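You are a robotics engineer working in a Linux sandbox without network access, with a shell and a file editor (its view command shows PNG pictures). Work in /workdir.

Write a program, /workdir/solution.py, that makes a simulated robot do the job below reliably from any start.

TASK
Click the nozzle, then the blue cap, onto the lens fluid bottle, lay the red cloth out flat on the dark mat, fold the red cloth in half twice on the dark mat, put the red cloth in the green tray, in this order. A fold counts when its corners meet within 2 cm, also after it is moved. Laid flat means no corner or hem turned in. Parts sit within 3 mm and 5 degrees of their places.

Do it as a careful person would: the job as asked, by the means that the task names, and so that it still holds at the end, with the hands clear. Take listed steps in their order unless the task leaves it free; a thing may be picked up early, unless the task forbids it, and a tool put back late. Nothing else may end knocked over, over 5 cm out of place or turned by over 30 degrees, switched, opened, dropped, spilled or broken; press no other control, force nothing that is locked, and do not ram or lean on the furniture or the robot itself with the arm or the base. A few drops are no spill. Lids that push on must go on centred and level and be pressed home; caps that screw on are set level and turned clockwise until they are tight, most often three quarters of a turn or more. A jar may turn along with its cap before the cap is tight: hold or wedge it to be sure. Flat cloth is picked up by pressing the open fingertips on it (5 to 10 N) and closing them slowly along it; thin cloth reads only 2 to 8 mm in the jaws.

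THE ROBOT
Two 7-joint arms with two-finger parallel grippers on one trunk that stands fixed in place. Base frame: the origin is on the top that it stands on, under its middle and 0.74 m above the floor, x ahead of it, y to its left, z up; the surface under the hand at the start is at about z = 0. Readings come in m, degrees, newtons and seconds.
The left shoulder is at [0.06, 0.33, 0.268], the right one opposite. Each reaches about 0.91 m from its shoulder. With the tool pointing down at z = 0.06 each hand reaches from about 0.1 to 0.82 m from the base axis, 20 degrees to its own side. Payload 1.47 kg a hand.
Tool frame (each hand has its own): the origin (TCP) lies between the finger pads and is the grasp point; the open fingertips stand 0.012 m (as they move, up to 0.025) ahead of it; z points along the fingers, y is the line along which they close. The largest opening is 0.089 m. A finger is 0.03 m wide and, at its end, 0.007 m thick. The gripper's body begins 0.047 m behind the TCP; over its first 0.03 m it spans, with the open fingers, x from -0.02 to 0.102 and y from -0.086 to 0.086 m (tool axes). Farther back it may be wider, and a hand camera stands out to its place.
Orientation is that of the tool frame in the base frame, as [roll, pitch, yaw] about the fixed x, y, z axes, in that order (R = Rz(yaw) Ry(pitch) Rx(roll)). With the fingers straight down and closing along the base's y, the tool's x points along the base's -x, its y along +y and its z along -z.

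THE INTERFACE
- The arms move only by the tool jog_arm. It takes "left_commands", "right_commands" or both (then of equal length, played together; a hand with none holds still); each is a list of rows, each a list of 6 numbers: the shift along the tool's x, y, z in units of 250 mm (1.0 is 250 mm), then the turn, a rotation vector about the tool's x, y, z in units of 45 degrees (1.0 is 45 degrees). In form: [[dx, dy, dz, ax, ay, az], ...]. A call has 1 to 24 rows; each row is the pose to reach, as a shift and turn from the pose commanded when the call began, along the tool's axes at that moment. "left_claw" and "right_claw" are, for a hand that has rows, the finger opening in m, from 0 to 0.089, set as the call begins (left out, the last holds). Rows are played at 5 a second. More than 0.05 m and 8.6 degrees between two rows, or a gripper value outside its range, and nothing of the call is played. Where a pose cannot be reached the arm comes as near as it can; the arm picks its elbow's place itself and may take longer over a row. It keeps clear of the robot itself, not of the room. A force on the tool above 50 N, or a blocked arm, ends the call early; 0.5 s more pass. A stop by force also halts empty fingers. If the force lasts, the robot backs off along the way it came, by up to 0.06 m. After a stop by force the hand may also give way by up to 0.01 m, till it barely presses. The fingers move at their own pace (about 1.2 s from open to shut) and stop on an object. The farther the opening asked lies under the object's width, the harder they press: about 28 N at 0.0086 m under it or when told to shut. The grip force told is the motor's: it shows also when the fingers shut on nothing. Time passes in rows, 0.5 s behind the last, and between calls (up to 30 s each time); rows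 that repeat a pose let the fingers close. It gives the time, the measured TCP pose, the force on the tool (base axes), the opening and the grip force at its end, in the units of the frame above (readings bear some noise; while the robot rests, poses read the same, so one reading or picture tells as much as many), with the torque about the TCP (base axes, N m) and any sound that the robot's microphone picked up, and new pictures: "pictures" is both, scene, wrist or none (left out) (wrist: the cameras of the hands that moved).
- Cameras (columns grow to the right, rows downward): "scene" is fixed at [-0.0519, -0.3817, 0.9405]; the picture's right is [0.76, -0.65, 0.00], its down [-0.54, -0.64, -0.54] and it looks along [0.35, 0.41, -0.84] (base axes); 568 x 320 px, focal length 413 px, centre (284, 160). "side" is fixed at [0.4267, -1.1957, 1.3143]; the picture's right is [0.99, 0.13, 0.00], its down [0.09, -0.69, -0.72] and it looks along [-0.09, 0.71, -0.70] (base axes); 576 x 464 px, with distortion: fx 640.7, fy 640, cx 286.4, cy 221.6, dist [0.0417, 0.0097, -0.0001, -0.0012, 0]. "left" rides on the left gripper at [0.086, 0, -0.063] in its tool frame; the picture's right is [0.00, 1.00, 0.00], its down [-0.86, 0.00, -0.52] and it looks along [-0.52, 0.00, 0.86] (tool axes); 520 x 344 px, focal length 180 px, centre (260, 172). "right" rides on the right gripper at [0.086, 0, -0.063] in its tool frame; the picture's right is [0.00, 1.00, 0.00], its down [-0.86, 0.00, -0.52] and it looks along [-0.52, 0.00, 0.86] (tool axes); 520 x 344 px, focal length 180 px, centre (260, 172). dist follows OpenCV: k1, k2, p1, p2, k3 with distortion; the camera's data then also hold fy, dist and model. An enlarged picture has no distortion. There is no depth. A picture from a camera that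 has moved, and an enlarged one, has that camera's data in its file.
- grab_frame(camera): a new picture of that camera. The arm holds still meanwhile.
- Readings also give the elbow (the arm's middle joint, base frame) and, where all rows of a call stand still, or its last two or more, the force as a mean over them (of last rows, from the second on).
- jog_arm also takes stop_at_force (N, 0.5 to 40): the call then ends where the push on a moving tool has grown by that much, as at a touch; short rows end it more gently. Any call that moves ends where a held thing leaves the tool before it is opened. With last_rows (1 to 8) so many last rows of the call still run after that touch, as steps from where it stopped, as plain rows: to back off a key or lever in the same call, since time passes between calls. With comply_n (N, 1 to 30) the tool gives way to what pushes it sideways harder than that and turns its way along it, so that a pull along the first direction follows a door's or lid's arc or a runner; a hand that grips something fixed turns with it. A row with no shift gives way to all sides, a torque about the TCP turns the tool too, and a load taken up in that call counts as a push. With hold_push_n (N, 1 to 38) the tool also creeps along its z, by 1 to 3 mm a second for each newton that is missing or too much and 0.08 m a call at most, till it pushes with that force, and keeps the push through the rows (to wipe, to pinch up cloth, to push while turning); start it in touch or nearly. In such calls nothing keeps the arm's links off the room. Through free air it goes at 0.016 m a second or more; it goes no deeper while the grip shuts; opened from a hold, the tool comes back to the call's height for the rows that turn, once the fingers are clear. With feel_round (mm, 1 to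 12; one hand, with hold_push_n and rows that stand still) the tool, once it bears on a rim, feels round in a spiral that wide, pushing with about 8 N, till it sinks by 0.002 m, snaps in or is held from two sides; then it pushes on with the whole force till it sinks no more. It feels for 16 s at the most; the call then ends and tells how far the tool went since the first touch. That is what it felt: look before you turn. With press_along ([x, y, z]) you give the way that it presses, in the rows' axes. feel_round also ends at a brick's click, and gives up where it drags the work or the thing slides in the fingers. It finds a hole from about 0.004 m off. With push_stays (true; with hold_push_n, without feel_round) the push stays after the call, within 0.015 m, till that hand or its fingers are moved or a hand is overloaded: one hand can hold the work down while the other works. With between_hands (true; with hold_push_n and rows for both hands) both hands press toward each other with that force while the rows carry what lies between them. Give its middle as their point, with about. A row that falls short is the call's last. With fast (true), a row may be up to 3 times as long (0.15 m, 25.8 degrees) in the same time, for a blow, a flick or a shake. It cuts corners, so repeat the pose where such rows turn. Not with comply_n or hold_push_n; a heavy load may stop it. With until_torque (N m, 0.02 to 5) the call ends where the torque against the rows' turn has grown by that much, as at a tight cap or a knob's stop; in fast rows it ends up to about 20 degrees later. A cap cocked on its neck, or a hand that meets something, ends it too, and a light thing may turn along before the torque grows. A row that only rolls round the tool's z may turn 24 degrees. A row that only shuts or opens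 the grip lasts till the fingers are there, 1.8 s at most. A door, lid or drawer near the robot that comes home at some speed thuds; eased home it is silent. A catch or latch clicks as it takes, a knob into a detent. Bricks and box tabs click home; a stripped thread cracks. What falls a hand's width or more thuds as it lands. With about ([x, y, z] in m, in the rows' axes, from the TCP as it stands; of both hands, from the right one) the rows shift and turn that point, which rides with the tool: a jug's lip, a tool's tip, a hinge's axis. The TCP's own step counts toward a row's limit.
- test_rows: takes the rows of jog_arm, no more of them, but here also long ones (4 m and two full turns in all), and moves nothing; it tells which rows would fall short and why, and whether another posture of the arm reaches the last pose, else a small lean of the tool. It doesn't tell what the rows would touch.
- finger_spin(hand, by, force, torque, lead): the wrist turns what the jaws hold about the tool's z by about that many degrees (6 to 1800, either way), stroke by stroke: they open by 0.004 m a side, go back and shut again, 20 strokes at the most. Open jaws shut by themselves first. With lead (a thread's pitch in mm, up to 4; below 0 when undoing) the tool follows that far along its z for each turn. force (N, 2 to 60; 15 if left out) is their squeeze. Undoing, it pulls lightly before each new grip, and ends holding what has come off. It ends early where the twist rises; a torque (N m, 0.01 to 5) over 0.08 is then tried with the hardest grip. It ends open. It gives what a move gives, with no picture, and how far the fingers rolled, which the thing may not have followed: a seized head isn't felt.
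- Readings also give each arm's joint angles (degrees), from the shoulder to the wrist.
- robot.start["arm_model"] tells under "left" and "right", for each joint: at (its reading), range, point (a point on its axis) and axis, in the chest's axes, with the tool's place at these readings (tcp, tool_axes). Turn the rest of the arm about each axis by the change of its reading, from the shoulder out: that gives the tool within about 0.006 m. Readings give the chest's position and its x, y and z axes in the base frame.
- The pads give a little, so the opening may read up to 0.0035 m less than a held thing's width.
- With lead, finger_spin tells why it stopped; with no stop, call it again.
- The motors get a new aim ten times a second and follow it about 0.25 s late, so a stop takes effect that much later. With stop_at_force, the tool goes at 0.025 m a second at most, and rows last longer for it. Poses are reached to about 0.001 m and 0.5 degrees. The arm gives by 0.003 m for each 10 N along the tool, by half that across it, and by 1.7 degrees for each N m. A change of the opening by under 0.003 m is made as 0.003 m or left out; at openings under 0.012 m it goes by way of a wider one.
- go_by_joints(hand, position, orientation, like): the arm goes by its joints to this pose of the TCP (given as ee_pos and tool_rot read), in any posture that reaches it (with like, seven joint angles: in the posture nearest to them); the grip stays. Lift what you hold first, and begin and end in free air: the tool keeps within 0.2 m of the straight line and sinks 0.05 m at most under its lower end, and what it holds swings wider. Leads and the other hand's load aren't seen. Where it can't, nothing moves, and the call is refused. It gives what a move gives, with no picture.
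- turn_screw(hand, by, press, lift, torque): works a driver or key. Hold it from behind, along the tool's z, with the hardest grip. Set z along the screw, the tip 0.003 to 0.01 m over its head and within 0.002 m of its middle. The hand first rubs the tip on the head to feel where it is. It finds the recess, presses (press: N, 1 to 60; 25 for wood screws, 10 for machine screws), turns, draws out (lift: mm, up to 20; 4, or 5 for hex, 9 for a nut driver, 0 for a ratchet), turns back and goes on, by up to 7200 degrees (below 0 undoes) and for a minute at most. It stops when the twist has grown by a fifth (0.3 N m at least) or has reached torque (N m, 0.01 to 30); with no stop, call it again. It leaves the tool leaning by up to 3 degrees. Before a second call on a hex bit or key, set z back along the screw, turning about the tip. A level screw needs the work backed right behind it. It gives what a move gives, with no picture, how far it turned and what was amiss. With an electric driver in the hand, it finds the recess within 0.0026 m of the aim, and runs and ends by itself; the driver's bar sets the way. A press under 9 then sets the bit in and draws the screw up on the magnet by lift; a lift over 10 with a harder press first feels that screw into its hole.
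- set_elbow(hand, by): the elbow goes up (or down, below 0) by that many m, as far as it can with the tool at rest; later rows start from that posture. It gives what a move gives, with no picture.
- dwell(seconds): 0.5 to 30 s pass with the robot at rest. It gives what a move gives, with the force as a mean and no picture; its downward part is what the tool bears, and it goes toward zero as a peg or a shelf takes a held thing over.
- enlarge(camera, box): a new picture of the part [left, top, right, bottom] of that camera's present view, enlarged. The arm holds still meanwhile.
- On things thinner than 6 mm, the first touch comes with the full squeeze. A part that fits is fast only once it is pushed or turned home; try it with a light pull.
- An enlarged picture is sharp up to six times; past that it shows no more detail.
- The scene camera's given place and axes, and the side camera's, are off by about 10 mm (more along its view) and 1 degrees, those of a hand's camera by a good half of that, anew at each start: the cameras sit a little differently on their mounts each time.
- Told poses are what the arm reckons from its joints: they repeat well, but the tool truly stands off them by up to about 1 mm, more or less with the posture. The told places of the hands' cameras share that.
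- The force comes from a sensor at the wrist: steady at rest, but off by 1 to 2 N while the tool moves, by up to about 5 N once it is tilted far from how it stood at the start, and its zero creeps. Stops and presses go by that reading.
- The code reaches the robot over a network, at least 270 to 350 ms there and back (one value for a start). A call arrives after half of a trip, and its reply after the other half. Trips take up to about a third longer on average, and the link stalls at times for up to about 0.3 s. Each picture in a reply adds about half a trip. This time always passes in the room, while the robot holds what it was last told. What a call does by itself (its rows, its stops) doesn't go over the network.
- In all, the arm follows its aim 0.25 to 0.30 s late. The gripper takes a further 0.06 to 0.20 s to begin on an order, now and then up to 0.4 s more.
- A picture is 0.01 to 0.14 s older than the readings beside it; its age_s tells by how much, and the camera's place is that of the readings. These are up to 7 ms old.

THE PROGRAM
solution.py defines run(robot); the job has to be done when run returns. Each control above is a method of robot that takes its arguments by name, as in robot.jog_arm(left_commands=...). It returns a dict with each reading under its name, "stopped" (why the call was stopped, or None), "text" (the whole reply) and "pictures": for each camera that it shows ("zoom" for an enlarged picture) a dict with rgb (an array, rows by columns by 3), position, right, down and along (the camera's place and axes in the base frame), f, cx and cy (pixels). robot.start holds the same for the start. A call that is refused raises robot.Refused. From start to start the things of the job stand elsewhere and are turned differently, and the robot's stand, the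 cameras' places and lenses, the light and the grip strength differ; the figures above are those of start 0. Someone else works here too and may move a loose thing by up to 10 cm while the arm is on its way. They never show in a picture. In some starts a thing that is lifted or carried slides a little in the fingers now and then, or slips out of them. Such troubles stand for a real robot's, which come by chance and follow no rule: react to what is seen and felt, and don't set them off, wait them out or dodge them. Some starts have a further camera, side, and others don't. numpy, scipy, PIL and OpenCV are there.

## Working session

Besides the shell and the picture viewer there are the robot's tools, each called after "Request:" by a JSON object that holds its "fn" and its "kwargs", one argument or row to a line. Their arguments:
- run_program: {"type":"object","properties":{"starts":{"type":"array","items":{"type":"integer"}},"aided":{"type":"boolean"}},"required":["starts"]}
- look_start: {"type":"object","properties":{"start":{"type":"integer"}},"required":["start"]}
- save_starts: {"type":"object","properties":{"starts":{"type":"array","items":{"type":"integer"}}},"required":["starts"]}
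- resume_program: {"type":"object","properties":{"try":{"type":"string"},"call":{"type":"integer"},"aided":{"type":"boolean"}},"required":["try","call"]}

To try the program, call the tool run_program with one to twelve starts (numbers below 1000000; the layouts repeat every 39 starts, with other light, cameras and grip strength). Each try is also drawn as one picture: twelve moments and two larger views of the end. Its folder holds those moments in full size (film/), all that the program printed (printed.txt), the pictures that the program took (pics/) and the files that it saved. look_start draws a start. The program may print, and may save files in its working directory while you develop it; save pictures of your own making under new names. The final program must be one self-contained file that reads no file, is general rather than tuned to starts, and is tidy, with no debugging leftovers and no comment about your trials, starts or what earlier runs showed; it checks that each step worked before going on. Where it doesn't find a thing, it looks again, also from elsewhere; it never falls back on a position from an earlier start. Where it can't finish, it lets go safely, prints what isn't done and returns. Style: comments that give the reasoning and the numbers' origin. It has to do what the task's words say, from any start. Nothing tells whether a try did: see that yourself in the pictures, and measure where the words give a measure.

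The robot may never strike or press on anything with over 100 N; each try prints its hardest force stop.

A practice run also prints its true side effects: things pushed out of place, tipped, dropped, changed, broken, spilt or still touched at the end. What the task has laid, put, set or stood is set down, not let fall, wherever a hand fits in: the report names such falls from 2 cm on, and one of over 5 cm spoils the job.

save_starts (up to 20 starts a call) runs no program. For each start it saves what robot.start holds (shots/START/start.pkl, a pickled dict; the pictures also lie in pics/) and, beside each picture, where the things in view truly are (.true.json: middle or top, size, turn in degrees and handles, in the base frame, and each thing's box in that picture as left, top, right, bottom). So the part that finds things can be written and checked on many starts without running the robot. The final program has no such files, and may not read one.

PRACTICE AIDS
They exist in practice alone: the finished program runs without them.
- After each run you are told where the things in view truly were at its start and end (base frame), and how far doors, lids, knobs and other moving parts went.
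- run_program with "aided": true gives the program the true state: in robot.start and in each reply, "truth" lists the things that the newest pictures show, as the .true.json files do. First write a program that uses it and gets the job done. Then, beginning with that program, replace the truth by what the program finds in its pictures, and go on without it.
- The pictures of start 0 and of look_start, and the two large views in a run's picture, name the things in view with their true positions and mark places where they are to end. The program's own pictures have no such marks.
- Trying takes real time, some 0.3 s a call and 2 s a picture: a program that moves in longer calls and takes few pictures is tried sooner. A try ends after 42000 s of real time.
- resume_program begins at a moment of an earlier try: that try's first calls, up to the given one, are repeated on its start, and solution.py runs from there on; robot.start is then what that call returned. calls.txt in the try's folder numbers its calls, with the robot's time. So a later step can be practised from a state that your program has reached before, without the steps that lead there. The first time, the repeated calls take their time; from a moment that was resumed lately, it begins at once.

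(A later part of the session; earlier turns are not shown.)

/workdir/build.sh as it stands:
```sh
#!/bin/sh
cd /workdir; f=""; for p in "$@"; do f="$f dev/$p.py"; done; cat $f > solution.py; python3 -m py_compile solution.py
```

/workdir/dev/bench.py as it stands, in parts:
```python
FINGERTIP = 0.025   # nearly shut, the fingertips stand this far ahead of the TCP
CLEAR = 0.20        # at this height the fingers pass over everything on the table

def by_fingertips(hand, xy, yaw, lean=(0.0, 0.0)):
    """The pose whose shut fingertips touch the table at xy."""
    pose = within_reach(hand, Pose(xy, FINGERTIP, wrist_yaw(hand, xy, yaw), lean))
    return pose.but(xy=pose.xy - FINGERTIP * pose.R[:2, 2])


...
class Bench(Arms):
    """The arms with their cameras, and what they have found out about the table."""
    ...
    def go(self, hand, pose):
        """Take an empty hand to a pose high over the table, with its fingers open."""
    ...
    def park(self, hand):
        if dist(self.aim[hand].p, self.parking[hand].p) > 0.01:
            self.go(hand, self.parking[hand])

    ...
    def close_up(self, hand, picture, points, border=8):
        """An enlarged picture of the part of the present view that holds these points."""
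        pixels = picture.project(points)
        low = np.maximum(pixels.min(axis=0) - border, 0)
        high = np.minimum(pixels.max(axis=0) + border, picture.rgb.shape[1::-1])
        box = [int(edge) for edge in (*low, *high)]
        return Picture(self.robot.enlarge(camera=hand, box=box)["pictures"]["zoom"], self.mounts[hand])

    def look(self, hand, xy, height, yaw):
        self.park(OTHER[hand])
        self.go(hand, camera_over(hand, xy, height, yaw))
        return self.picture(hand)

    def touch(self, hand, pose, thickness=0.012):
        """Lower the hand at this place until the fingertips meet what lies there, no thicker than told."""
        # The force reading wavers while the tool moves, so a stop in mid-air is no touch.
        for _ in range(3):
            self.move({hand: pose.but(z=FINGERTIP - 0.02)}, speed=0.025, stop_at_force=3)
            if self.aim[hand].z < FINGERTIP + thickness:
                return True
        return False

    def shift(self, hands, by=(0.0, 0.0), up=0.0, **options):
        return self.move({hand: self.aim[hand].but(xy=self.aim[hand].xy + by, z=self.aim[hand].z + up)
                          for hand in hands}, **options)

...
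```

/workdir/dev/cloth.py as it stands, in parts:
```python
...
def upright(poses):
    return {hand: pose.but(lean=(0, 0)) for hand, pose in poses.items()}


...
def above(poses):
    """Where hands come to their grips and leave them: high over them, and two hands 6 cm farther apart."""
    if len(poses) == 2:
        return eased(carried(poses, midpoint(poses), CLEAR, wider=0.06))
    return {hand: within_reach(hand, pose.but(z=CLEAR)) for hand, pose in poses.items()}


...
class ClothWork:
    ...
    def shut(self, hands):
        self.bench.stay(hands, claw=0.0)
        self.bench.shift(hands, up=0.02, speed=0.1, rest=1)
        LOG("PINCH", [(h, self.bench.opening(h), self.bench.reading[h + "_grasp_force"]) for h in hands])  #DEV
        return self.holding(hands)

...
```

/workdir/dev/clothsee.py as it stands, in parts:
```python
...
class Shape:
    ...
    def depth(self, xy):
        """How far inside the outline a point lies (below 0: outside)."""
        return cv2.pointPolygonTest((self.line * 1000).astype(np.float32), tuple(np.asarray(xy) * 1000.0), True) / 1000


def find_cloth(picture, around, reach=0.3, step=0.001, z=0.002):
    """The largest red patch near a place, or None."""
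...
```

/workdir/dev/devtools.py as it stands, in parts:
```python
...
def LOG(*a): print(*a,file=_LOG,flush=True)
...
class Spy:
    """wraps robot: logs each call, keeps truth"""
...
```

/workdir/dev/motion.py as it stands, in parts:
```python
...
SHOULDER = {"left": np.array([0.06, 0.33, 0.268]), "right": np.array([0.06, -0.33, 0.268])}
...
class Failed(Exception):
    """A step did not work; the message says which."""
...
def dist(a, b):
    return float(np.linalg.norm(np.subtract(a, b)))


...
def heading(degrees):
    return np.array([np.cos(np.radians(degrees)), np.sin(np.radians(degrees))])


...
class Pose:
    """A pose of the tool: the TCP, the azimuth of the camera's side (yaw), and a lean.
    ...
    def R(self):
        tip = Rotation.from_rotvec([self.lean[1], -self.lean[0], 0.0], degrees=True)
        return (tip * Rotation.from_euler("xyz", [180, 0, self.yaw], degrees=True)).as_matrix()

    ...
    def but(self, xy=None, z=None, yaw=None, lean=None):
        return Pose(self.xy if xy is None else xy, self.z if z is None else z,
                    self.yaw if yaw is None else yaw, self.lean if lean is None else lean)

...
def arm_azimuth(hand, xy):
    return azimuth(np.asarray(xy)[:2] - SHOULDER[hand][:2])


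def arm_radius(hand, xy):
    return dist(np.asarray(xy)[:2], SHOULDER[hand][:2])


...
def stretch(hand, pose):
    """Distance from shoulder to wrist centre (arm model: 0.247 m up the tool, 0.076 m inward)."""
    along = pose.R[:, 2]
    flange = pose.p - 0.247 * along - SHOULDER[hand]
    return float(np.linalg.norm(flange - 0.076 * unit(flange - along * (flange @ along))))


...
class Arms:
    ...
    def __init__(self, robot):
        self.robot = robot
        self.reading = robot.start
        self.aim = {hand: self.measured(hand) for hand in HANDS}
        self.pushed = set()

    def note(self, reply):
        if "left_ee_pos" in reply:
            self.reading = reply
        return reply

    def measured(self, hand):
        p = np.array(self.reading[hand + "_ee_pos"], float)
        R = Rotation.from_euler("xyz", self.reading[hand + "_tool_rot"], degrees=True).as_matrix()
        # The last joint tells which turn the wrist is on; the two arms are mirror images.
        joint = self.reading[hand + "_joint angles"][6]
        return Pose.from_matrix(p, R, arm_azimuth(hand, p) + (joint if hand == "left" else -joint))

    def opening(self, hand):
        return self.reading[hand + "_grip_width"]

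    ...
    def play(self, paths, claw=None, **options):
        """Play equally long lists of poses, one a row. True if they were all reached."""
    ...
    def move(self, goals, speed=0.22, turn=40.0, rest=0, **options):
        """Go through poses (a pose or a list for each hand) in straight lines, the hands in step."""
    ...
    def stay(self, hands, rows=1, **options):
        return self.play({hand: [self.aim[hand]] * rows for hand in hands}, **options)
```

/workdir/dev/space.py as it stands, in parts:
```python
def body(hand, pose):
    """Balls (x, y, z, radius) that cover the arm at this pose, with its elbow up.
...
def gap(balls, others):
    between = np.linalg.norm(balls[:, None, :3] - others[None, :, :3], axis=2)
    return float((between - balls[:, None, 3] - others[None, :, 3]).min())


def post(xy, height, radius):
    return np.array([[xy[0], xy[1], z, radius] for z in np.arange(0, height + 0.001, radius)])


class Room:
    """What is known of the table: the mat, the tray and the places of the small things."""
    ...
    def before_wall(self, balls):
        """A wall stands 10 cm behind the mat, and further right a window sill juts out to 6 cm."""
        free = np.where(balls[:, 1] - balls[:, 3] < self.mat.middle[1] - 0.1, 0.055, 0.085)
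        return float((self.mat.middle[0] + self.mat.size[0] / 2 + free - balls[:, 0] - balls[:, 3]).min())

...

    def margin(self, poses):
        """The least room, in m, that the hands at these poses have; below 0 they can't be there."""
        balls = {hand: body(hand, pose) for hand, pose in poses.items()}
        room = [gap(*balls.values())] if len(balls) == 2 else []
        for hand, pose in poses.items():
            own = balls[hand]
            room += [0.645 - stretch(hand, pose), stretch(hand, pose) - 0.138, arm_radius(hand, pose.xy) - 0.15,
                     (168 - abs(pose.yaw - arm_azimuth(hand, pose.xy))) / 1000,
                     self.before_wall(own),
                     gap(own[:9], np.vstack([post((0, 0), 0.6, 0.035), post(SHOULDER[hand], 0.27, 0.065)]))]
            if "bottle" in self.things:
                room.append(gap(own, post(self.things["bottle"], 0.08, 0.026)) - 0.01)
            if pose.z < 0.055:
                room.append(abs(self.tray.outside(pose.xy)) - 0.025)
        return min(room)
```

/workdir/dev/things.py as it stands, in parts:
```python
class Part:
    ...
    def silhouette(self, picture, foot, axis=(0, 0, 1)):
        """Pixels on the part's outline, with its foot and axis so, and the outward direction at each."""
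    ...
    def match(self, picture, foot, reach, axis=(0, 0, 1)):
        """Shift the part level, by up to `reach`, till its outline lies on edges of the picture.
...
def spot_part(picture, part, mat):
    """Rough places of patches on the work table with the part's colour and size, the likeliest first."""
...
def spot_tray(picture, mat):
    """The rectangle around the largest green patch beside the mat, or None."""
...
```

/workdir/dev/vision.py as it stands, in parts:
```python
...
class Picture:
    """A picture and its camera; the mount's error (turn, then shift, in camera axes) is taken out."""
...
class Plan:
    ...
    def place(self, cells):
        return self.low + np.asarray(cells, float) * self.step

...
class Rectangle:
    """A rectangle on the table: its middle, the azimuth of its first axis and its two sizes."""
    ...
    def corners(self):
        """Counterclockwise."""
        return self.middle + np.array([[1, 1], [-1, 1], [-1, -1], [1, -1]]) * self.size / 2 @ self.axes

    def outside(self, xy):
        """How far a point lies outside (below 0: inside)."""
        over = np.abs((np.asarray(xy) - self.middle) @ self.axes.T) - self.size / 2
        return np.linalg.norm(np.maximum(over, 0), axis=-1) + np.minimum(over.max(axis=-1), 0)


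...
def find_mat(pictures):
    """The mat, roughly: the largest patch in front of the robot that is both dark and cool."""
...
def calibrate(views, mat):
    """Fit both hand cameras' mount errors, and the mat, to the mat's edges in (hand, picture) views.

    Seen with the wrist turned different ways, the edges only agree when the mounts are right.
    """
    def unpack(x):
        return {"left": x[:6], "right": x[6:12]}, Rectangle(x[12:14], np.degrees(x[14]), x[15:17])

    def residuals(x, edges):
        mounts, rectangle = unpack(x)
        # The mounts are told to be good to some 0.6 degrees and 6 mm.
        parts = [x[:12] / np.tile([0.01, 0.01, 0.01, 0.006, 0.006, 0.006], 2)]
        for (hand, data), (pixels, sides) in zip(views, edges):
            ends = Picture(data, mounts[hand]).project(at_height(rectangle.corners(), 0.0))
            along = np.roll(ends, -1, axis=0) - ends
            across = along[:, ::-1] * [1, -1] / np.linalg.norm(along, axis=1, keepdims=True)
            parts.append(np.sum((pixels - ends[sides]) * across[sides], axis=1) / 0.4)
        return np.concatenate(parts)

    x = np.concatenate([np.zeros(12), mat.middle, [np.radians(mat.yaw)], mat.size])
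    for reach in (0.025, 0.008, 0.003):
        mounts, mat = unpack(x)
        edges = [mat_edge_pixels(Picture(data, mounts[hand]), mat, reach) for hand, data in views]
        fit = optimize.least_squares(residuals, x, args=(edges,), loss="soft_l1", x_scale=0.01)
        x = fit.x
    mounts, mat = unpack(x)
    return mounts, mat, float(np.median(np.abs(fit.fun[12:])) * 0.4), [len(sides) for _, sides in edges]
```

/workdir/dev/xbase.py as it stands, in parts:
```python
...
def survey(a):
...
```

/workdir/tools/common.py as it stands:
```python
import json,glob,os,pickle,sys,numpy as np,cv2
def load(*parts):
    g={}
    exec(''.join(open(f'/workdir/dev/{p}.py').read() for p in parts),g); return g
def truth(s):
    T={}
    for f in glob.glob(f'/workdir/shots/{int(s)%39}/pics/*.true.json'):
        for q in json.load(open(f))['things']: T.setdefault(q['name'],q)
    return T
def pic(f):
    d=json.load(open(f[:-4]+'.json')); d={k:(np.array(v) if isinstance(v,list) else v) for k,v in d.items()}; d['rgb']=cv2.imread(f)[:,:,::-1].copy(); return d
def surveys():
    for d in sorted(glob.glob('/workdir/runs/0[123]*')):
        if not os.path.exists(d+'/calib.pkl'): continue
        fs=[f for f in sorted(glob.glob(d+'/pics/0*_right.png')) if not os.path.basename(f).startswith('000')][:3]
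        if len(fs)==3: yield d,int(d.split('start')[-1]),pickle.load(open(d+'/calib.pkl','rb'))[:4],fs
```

View /workdir/views/s.png

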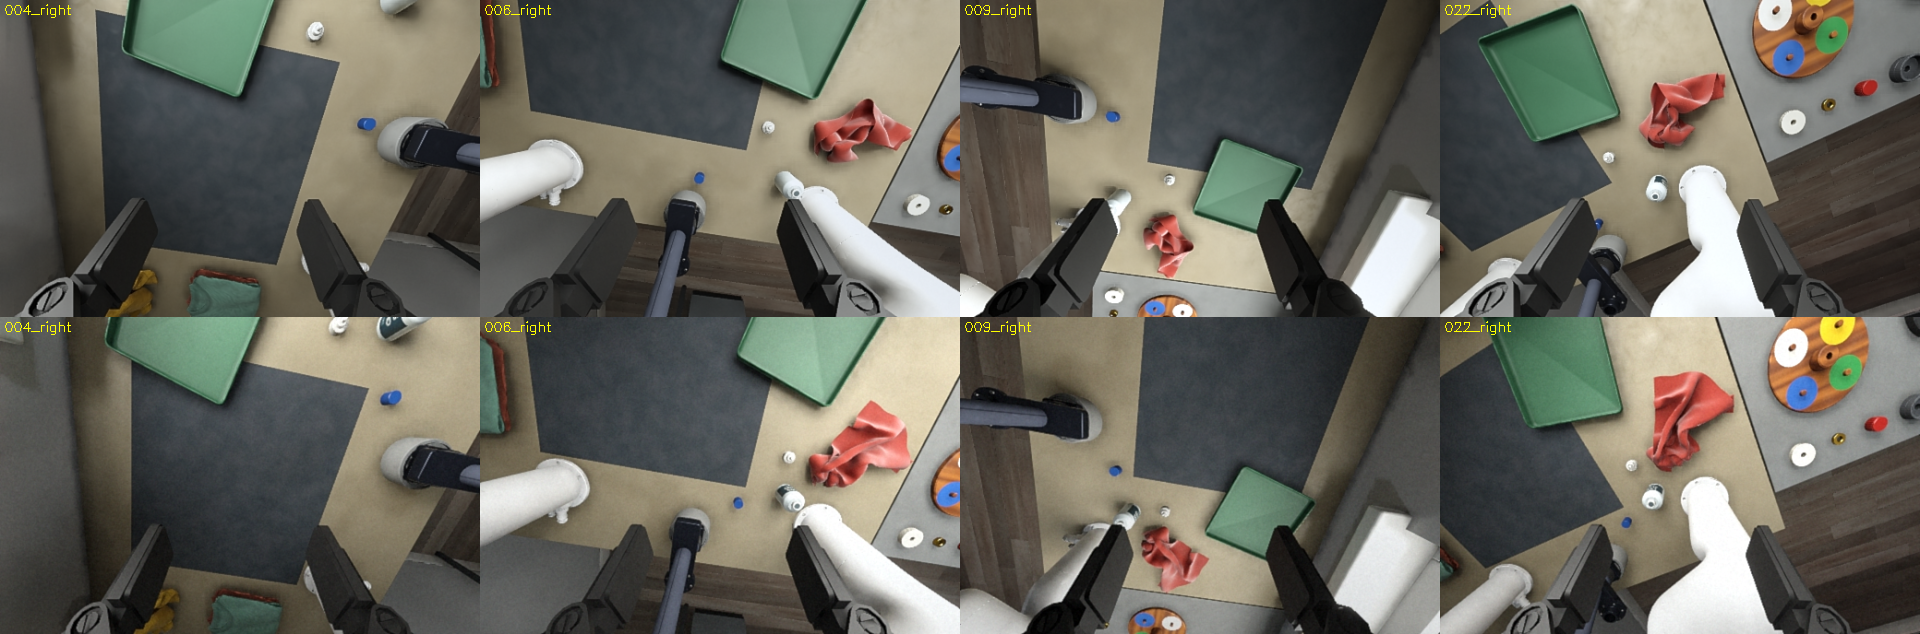

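```bash
cd /workdir && python3 - <<'E'
import re
p='dev/space.py'; s=open(p).read()
s=s[:s.index('    def margin(self, poses):')]+'''    def arm_room(self, hand, pose):
        """How far, in m, an arm at this pose is from the ends of its joints, the wall and the robot's posts."""
        own = body(hand, pose)
        return min(0.645 - stretch(hand, pose), stretch(hand, pose) - 0.138,
                   (168 - abs(pose.yaw - arm_azimuth(hand, pose.xy))) / 1000, self.before_wall(own),
                   gap(own[:9], np.vstack([post((0, 0), 0.3, 0.035), post(SHOULDER[hand], 0.27, 0.065)])))

    def margin(self, poses):
        """The least room, in m, that hands at work on the cloth have at these poses; below 0 they can't be there."""
        balls = {hand: body(hand, pose) for hand, pose in poses.items()}
        room = [gap(*balls.values())] if len(balls) == 2 else []
        for hand, pose in poses.items():
            room += [self.arm_room(hand, pose), arm_radius(hand, pose.xy) - 0.15,
                     gap(balls[hand], post(self.things["bottle"], 0.08, 0.026)) - 0.01]
            if pose.z < 0.055:
                room.append(abs(self.tray.outside(pose.xy)) - 0.025)
        return min(room)
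'''
open(p,'w').write(s)
p='dev/motion.py'; s=open(p).read()
s=s.replace('''        self.pushed = set()

    def note(self, reply):
        if "left_ee_pos" in reply:
            self.reading = reply
''','''        self.pushed = set()
        self.snaps = 0

    def note(self, reply):
        if "left_ee_pos" in reply:
            self.reading = reply
            self.snaps += reply["text"].count("snap")
''')
open(p,'w').write(s)
p='dev/bench.py'; s=open(p).read()
s=s.replace('''    def touch(self, hand, pose''','''    def survey(self):
        """Find the mat and the tray, and calibrate both hand cameras on the mat's edges."""
        self.park("left")
        views = []
        for aside in (0.0, -0.06, 0.06):
            for hand, (x, y), height, yaw in SURVEY:
                views.append((hand, self.look(hand, (x, y + aside), height, yaw).data))
            mat = find_mat([Picture(data) for _, data in views])
            if mat is not None:
                mounts, mat, error = calibrate(views, mat)
                LOG("CALIB", error, mat.middle, mat.size, mounts)  #DEV
                if error < 0.6:
                    self.mounts, self.room.mat = mounts, mat
                    self.parking["left"] = Pose((0.26, max(0.48, mat.middle[1] + 0.36)), 0.28, 10)
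                    return self.find_tray()
        raise Failed("the dark mat is nowhere in sight")

    def find_tray(self):
        """Look for the tray beside the mat, and measure it from straight above."""
        mat = self.room.mat
        around = mat.middle + (0.1, -0.35) if self.room.tray is None else self.room.tray.middle
        for turn in (0, 0, -30, 30, 0):
            tray = spot_tray(self.look("right", around, 0.42, turn), mat)
            if tray is None:
                around = around + (-0.06, turn / 200)
            elif dist(tray.middle, around) < 0.07 and np.abs(tray.size - TRAY_SIZE).max() < 0.012:
                self.room.tray = Rectangle(tray.middle, tray.yaw, (TRAY_SIZE, TRAY_SIZE))
                LOG("TRAY", tray.middle, tray.yaw, tray.size, tr(self, "green tray"))  #DEV
                return
            else:
                around = np.minimum(tray.middle, mat.middle + 0.2)
        # With the cloth over its rim the tray can't be measured, and its last place stands.
        if self.room.tray is None:
            raise Failed("the green tray is nowhere in sight")

    def touch(self, hand, pose''')
s=s.replace('''

def by_fingertips''','''# Views of the table before the robot (hand, place and height of the camera, yaw), each wrist turned three ways.
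SURVEY = (("right", (0.36, 0.0), 0.36, -80), ("right", (0.26, -0.03), 0.40, 10), ("right", (0.28, 0.03), 0.42, 100),
          ("left", (0.38, 0.18), 0.45, 0), ("left", (0.36, 0.12), 0.36, -100), ("left", (0.38, 0.25), 0.40, 90))


def by_fingertips''',1)
open(p,'w').write(s)
p='dev/vision.py'; s=open(p).read()
s=s.replace('''    return mounts, mat, float(np.median(np.abs(fit.fun[12:])) * 0.4), [len(sides) for _, sides in edges]''','''    return mounts, mat, float(np.median(np.abs(fit.fun[12:])) * 0.4) if len(fit.fun) > 150 else np.inf''')
s=s.replace('''    Seen with the wrist turned different ways, the edges only agree when the mounts are right.
''','''    Seen with the wrist turned different ways, the edges only agree when the mounts are right.
    Returns the mounts, the mat and the typical error in pixels.
''')
open(p,'w').write(s)
E
cat > dev/assemble.py <<'E'


def leaning(point, yaw, lean, in_tool=(0, 0, 0.021)):
    """The right hand's pose, leant toward its camera's side, that brings a point of the tool to `point`.

    The usual point lies between the pads, 4 mm behind the fingertips.
    """
    pose = Pose(point, point[2], yaw, heading(yaw) * lean)
    p = pose.p - pose.R @ in_tool
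    return pose.but(xy=p, z=p[2])


class Assembler:
    """Clicks the nozzle and the cap onto the bottle, with the right hand."""

    HAND = "right"
    LEANS = (0, -10, 10, -16, 16, -22, -28)     # close to its shoulder the arm can't point straight down
    # Heights of a part's foot on the bottle: where it first bears, and where it sits once it has clicked.
    BEARS, SEAT = {NOZZLE: 0.073, CAP: 0.080}, {NOZZLE: 0.066, CAP: 0.078}

    def __init__(self, bench):
        self.bench, self.room = bench, bench.room
        self.loose = [NOZZLE, CAP]
        self.heap = np.zeros((0, 4))

    def zoom(self, picture, part, foot, spare):
        """An enlarged picture of the place of a part."""
        reach = part.radius + spare
        box = np.asarray(foot) + list(itertools.product((-reach, reach), (-reach, reach), (0, part.height)))
        return self.bench.close_up(self.HAND, picture, box, 0)

    def locate(self, part):
        """Find a part from high over the table, from one viewpoint after another."""
        views = [(0.27, -0.1), (0.19, -0.17), (0.2, 0.06), (0.42, -0.2), (0.3, -0.33), (0.42, 0.1), (0.27, -0.1)]
        if part.name in self.room.things:
            views.insert(0, self.room.things[part.name] + (0.04, 0.02))
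        for count, xy in enumerate(views):
            picture = self.bench.look(self.HAND, xy, 0.36, arm_azimuth(self.HAND, xy) - 15 * (count % 3))
            for spot in spot_part(picture, part, self.room.mat)[:3]:
                close = self.zoom(picture, part, (*spot, 0), 0.02)
                foot, share = part.match(close, (*spot, 0), 0.012)
                saw(self, part, "far", close, foot, share)  #DEV
                if share > 0.8:
                    self.room.things[part.name] = foot[:2]
                    self.note_cloth(picture, foot[:2])
                    return
        raise Failed(f"the {part.name} is nowhere in sight")

    def note_cloth(self, picture, around):
        """Cover the crumpled cloth near a place with balls; it lies up to 55 mm high."""
        shape, balls = find_cloth(picture, around, 0.2, 0.003, 0.015), []
        if shape is not None:
            for xy in shape.plan.place(np.argwhere(shape.mask[::3, ::3])[:, ::-1] * 3):
                radius = np.clip(shape.depth(xy), 0.002, 0.028)
                balls.append([*xy, radius, radius])
        self.heap = np.reshape(balls, (-1, 4))

    def clearance(self, pose, spared, opening=0.045):
        """The least room that the hand has at this pose, with all but one part in its way."""
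        tray = self.room.tray.corners()
        rim = np.linspace(tray, np.roll(tray, 1, axis=0), 12).reshape(-1, 2)
        things = [np.c_[rim, np.full((len(rim), 2), TRAY_HEIGHT / 2)], self.heap]
        for part in [BOTTLE, *self.loose]:
            if part is not spared:
                things.append(post(self.room.things[part.name], part.height, part.radius))
        pads = np.array(list(itertools.product((-0.008, 0.008), (-opening / 2 - 0.005, opening / 2 + 0.005), (0.016, 0.0, -0.02))))
        fingers = np.c_[pose.p + pads @ pose.R.T, 0.008 + 0.2 * (0.016 - pads[:, 2])]
        return min(self.room.arm_room(self.HAND, pose), gap(np.vstack([fingers, body(self.HAND, pose)[1:9]]), np.vstack(things)))

    def stance(self, point, lean, spared, **how):
        """(room, pose) for the yaw that leaves the most room at a point."""
        middle = arm_azimuth(self.HAND, point)
        poses = [leaning(point, middle + turn, lean, **how) for turn in range(-150, 151, 10)]
        rooms = [min(self.clearance(pose, spared), self.room.arm_room(self.HAND, pose.but(z=0.16)), 0.02)
                 - abs(pose.yaw - middle) / 20000 for pose in poses]
        return max(rooms), poses[int(np.argmax(rooms))]

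    def plan(self, part):
        """Poses for the part's place on the table and on the bottle; their lean is the same, so it stays upright."""
        options = []
        for lean in self.LEANS:
            # The fingertips stay 5 to 8 mm over the part's foot, clear of what it goes onto.
            z = (0.009 if part is NOZZLE else 0.012) + abs(lean) / 8000
            (a, grip), (b, seat) = (self.stance((*self.room.things[thing.name], foot + z), lean, thing)
                                    for thing, foot in ((part, 0), (BOTTLE, self.BEARS[part])))
            options.append((min(a, b, 0.006) - abs(lean) / 10000, grip, seat))
            if options[-1][0] > 0.005:
                break
        room, grip, seat = max(options, key=lambda option: option[0])
        LOG("PLAN %.3f" % room, grip.p, round(grip.yaw), grip.lean, seat.p, round(seat.yaw))  #DEV
        return grip, seat

    def centre_on(self, part, pose, z):
        """Hover over a part until it is seen twice at the same place; returns the pose shifted onto it, or None.

        The camera then stands alike to every part, so what error its mount still has cancels out.
        """
        bench, last = self.bench, None
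        for _ in range(4):
            known = self.room.things[part.name]
            bench.move({self.HAND: pose.but(z=z)}, speed=0.15, rest=2)
            close = self.zoom(bench.picture(self.HAND), part, (*known, 0), 0.012)
            foot, share = part.match(close, (*known, 0), 0.01)
            saw(self, part, "near", close, foot, share)  #DEV
            if share < 0.7:
                return None
            self.room.things[part.name], pose = foot[:2], pose.but(xy=pose.xy + foot[:2] - known)
            if last is not None and dist(last, foot) < 0.0015:
                return pose
            last = foot
        return None

    def settle(self, pose):
        """Go to a pose, and take out the millimetre by which the arm may miss it."""
        bench = self.bench
        if bench.move({self.HAND: pose}, speed=0.1, rest=2, stop_at_force=8):
            bench.shift([self.HAND], pose.xy - bench.measured(self.HAND).xy, rest=1)
            return True
        return False

    def held_at(self, part, foot_in_tool):
        """Where in the tool's frame the camera sees the held part's foot."""
        pose = self.bench.measured(self.HAND)
        expected = pose.p + pose.R @ foot_in_tool
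        close = self.zoom(self.bench.picture(self.HAND), part, expected, 0.008)
        foot, share = part.match(close, expected, 0.007)
        saw(self, part, "held", close, foot, share)  #DEV
        return pose.R.T @ (foot - pose.p)

    def holds(self, part):
        return abs(self.bench.opening(self.HAND) - 2 * part.radius + 0.001) < 0.004

    def let_go(self):
        self.bench.stay([self.HAND], claw=0.045)
        self.bench.move({self.HAND: self.bench.aim[self.HAND].but(z=0.17)}, speed=0.12)

    def put_down(self, grip):
        self.bench.move({self.HAND: [self.bench.aim[self.HAND].but(z=0.16), grip.but(z=0.16), grip.but(z=grip.z + 0.02)]}, speed=0.15)
        self.bench.move({self.HAND: grip.but(z=grip.z - 0.01)}, speed=0.02, stop_at_force=3)
        self.let_go()

    def bear_on(self, pose, slack):
        """Lower the hand till it meets something; returns how far over the pose's height that is."""
        bench = self.bench
        if self.settle(pose.but(z=pose.z + 0.02)):
            aim = bench.aim[self.HAND]
            bench.move({self.HAND: aim.but(z=pose.z - slack)}, speed=0.012, stop_at_force=3)
            bench.aim[self.HAND] = aim.but(z=bench.aim[self.HAND].z)
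        return bench.aim[self.HAND].z - pose.z

    def push(self, most, travel):
        """Push straight down in small steps, till a snap, a force or a travel is reached; then ease off.

        Under load the arm sags outward by 0.17 mm a newton, which would tip the part and drag the bottle.
        So each step aims inward by what is to come, and by what the last one has shown.
        """
        bench, hand, step = self.bench, self.HAND, 0.0012
        first, aim, snaps = bench.measured(hand), bench.aim[hand], bench.snaps
        unloaded, zero = aim, bench.force(hand)
        for _ in range(24):
            now, force = bench.measured(hand), bench.force(hand) - zero
            if bench.snaps > snaps or force[2] > most or now.z < first.z - travel:
                break
            # Sideways the arm gives by 0.15 mm a newton.
            sag = now.xy - 0.00015 * force[:2] - first.xy
            aim = aim.but(xy=aim.xy - sag - heading(arm_azimuth(hand, aim.xy)) * 0.5 * step, z=aim.z - step)
            if not bench.play({hand: [aim]}):
                break
        bench.play({hand: [unloaded.but(z=bench.measured(hand).z + 0.0003)] * 2})
        return bench.snaps > snaps

    def put_on(self, part):
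        """Take the part from the table and push it onto the bottle. True if it was left there."""
        bench, hand = self.bench, self.HAND
        grip, seat = self.plan(part)
        bench.go(hand, grip.but(z=CLEAR))
        bench.stay([hand], claw=0.045)
        grip = self.centre_on(part, grip, 0.13)
        if grip is None or not self.settle(grip):
            return self.let_go()
        bench.stay([hand], claw=0.0)
        if not self.holds(part):
            return self.let_go()
        # The jaws have centred the part between them, so where it is seen sideways is the camera's error.
        nominal = grip.R.T @ ((*self.room.things[part.name], 0) - grip.p)
        seen = self.held_at(part, nominal)
        high = seat.z + 0.05
        bench.move({hand: [grip.but(z=high), seat.but(z=high)]}, speed=0.15)
        seat = self.centre_on(BOTTLE, seat, high) if self.holds(part) else None
        if not self.holds(part):
            return self.let_go()
        slid = self.held_at(part, seen) - seen
        LOG("HELD", (seen - nominal) * 1000, slid * 1000)  #DEV
        if seat is None or np.linalg.norm(slid) > 0.0015:
            return self.put_down(grip)
        over = self.bear_on(seat.but(xy=seat.xy - seat.R[:2, 1] * seen[1]), 0.006)
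        check(self, "bears %.4f" % over)  #DEV
        if not self.holds(part):
            return self.let_go()
        if not -0.005 < over < 0.008:
            return self.put_down(grip)
        # Beyond some 25 N the part slides in the pads.
        self.push(22, over + 0.009)
        check(self, "pushed")  #DEV
        self.let_go()
        return True

    def press_home(self, part):
        """Press on the part from above, harder than any click needs. True if it then sits at its height.

        On the nozzle the fingertips stand to both sides of the spout's step; on the cap they are shut.
        """
        bench, hand = self.bench, self.HAND
        top = self.SEAT[part] + part.profile[2, 0]
        for lean in self.LEANS:
            # A leaning hand presses with the lower corner of its fingertips.
            room, pose = self.stance((*self.room.things["bottle"], top), lean, BOTTLE, in_tool=(-0.013 * np.sign(lean), 0, FINGERTIP))
            if room > 0.002:
                break
        bench.move({hand: pose.but(z=0.17)}, speed=0.15, claw=0.045)
        pose = self.centre_on(BOTTLE, pose, 0.17)
        if pose is None:
            return False
        bench.stay([hand], claw=0.0205 if part is NOZZLE else 0.0)
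        over = self.bear_on(pose, 0.004)
        check(self, "top %.4f" % over)  #DEV
        if -0.0025 < over < 0.015:
            self.push(39, over + 0.003)
            over = bench.measured(hand).z - pose.z
        check(self, "pressed %.4f" % over)  #DEV
        bench.move({hand: bench.aim[hand].but(z=0.17)}, speed=0.12)
        return abs(over) < 0.0025

    def fit(self, part):
        """Click one part onto the bottle."""
        for _ in range(7):
            for thing in (BOTTLE, *self.loose[::-1]):
                self.locate(thing)
            if self.put_on(part) and (self.press_home(part) or self.press_home(part)):
                self.loose.remove(part)
                del self.room.things[part.name]
                return
        raise Failed(f"the {part.name} would not click onto the bottle")
E
cat > dev/aid3.py <<'E'

NAMES={'bottle':'lens fluid bottle','nozzle':'white dropper nozzle','blue cap':'blue dropper cap'}
def tr(b,name):
    t=b.robot.truth.get(name); return t and (t['centre'],t['yaw'],t['tilt'])
SEEN=[]
def saw(w,part,tag,close,foot,share,axis=(0,0,1)):
    b=w.bench; t=b.robot.truth.get(NAMES[part.name]); n=len(SEEN)
    c=foot+np.asarray(axis)*part.height/2
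    e=(c-t['centre'])*1000 if t else np.zeros(3); R=b.measured('right').R
    LOG('SAW',n,part.name,tag,'share %.2f'%share,'err',e.round(1),'tool',(R[:2,:2].T@e[:2]).round(1),'tilt',t and t['tilt'])
    SEEN.append(dict(part=part.name,tag=tag,pic=close.data,mount=b.mounts['right'],truth=t,foot=foot,pose=(b.measured('right').p,R))); pickle.dump(SEEN,open('seen.pkl','wb'))
    im=np.ascontiguousarray(close.rgb[:,:,::-1])
    for p in part.silhouette(close,foot,axis)[0][::3]: cv2.circle(im,tuple(np.rint(p).astype(int).tolist()),1,(0,0,255),-1)
    cv2.imwrite(f'a_{n:02d}{tag}{share:.2f}.jpg',im)
def check(w,tag):
    b=w.bench; b.note(b.robot.grab_frame(camera='right')); T=b.robot.truth
    if NAMES['bottle'] not in T: LOG('CHECK',tag,'snaps',b.snaps); return
    B=np.array(T[NAMES['bottle']]['centre'])*(1,1,0)
    LOG('CHECK',tag,'snaps',b.snaps,'B',B[:2],T[NAMES['bottle']]['tilt'],*[(((T[NAMES[n]]['centre']-B)*1000).round().tolist(),T[NAMES[n]]['tilt']) for n in ('nozzle','blue cap') if NAMES[n] in T])
E
cat > dev/r13.py <<'E'
def run(robot):
    b=Bench(Spy(robot)); out=[]
    try:
        b.survey(); a=Assembler(b)
        for part in (NOZZLE,CAP): a.fit(part); check(a,'DONE'); out.append(part.name)
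        b.park('right')
    except (Failed,robot.Refused) as e: LOG('EXC',repr(e)[:300]); out.append('EXC')
    except Exception: LOG('EXC',traceback.format_exc()); out.append('BUG')
    print(*out,b.snaps)
E
./build.sh motion vision space clothsee things bench assemble devtools aid3 r13 && cat > /tmp/p3.py <<'E'
import sys,time; sys.path.insert(0,'/workdir/tools')
from common import *
g=load('motion','vision','space','clothsee','things','bench','assemble'); globals().update(g); g['LOG']=lambda *a:print('  ',*a,end=' ')
for s in range(39):
    T=truth(s); class_=type('B',(),{})(); r=class_.room=Room(); r.mat=Rectangle(T['dark mat']['top'][:2],0,(0.44,0.49)); r.tray=Rectangle(T['green tray']['centre'][:2],T['green tray']['yaw'],(.222,.222))
    for k,n in {'bottle':'lens fluid bottle','nozzle':'white dropper nozzle','blue cap':'blue dropper cap'}.items(): r.things[k]=np.array(T[n]['centre'][:2])
    a=Assembler(class_); t=time.time(); print(s,end=''); g['LOG']=lambda *a:print(' ',a[0],a[2],np.linalg.norm(a[3]).round(),a[5],end=' |')
    a.plan(NOZZLE); a.loose=[CAP]; a.plan(CAP); print(round(time.time()-t,1))
E
python3 /tmp/p3.py | awk '{printf "%s   ", $0; if (NR%2==0) print ""}'
```

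```text
0  PLAN 0.006 70 0.0 42 |  PLAN 0.005 70 10.0 42 |0.3   1  PLAN 0.006 83 0.0 51 |  PLAN 0.006 -59 0.0 51 |0.1   
2  PLAN 0.006 47 0.0 30 |  PLAN 0.005 64 10.0 30 |0.3   3  PLAN 0.006 72 0.0 38 |  PLAN 0.006 51 0.0 38 |0.1   
4  PLAN 0.006 69 0.0 42 |  PLAN 0.006 74 0.0 42 |0.1   5  PLAN 0.006 36 0.0 79 |  PLAN 0.006 -73 0.0 79 |0.1   
6  PLAN 0.006 14 0.0 4 |  PLAN 0.006 28 0.0 4 |0.1   7  PLAN 0.005 174 10.0 48 |  PLAN 0.005 78 10.0 48 |0.6   
8  PLAN 0.006 42 0.0 74 |  PLAN 0.005 -73 10.0 74 |0.3   9  PLAN 0.005 6 10.0 46 |  PLAN 0.006 69 0.0 46 |0.3   
10  PLAN 0.004 71 16.0 52 |  PLAN 0.006 100 0.0 52 |0.3   11  PLAN 0.006 113 0.0 38 |  PLAN 0.006 163 0.0 38 |0.1   
12  PLAN 0.005 81 10.0 52 |  PLAN 0.006 -76 0.0 52 |0.3   13  PLAN 0.005 56 10.0 66 |  PLAN 0.005 25 10.0 66 |0.5   
14  PLAN 0.006 75 0.0 25 |  PLAN 0.006 72 0.0 25 |0.1   15  PLAN 0.004 38 16.0 56 |  PLAN 0.005 72 10.0 56 |0.6   
16  PLAN 0.006 76 0.0 49 |  PLAN 0.006 72 0.0 49 |0.1   17  PLAN 0.006 68 0.0 51 |  PLAN 0.006 -76 0.0 51 |0.1   
18  PLAN 0.006 -10 0.0 38 |  PLAN 0.006 68 0.0 38 |0.1   19  PLAN 0.006 43 0.0 59 |  PLAN 0.006 -11 0.0 59 |0.1   
20  PLAN 0.006 89 0.0 59 |  PLAN 0.006 21 0.0 59 |0.1   21  PLAN 0.006 41 0.0 -42 |  PLAN 0.006 60 0.0 -42 |0.1   
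22  PLAN 0.006 42 0.0 37 |  PLAN 0.006 124 0.0 37 |0.1   23  PLAN 0.006 -21 0.0 33 |  PLAN 0.005 77 10.0 33 |0.3   
24  PLAN 0.006 32 0.0 56 |  PLAN 0.006 3 0.0 56 |0.1   25  PLAN 0.006 90 0.0 50 |  PLAN 0.006 -60 0.0 50 |0.1   
26  PLAN 0.006 44 0.0 47 |  PLAN 0.005 50 10.0 57 |0.3   27  PLAN 0.006 39 0.0 60 |  PLAN 0.006 40 0.0 60 |0.1   
28  PLAN 0.006 -42 0.0 60 |  PLAN 0.006 78 0.0 60 |0.1   29  PLAN 0.005 19 10.0 82 |  PLAN 0.004 18 22.0 72 |0.5   
30  PLAN 0.004 44 16.0 58 |  PLAN 0.004 34 16.0 58 |0.5   31  PLAN 0.006 43 0.0 44 |  PLAN 0.006 -2 0.0 44 |0.1   
32  PLAN 0.006 4 0.0 40 |  PLAN 0.006 -71 0.0 40 |0.1   33  PLAN 0.006 49 0.0 74 |  PLAN 0.006 68 0.0 74 |0.1   
34  PLAN 0.006 75 0.0 44 |  PLAN 0.006 68 0.0 44 |0.1   35  PLAN 0.006 93 0.0 35 |  PLAN 0.006 50 0.0 35 |0.1   
36  PLAN 0.006 20 0.0 32 |  PLAN 0.006 -95 0.0 32 |0.1   37  PLAN 0.006 61 0.0 46 |  PLAN 0.006 86 0.0 46 |0.1   
38  PLAN 0.006 41 0.0 63 |  PLAN 0.006 46 0.0 63 |0.1   
```

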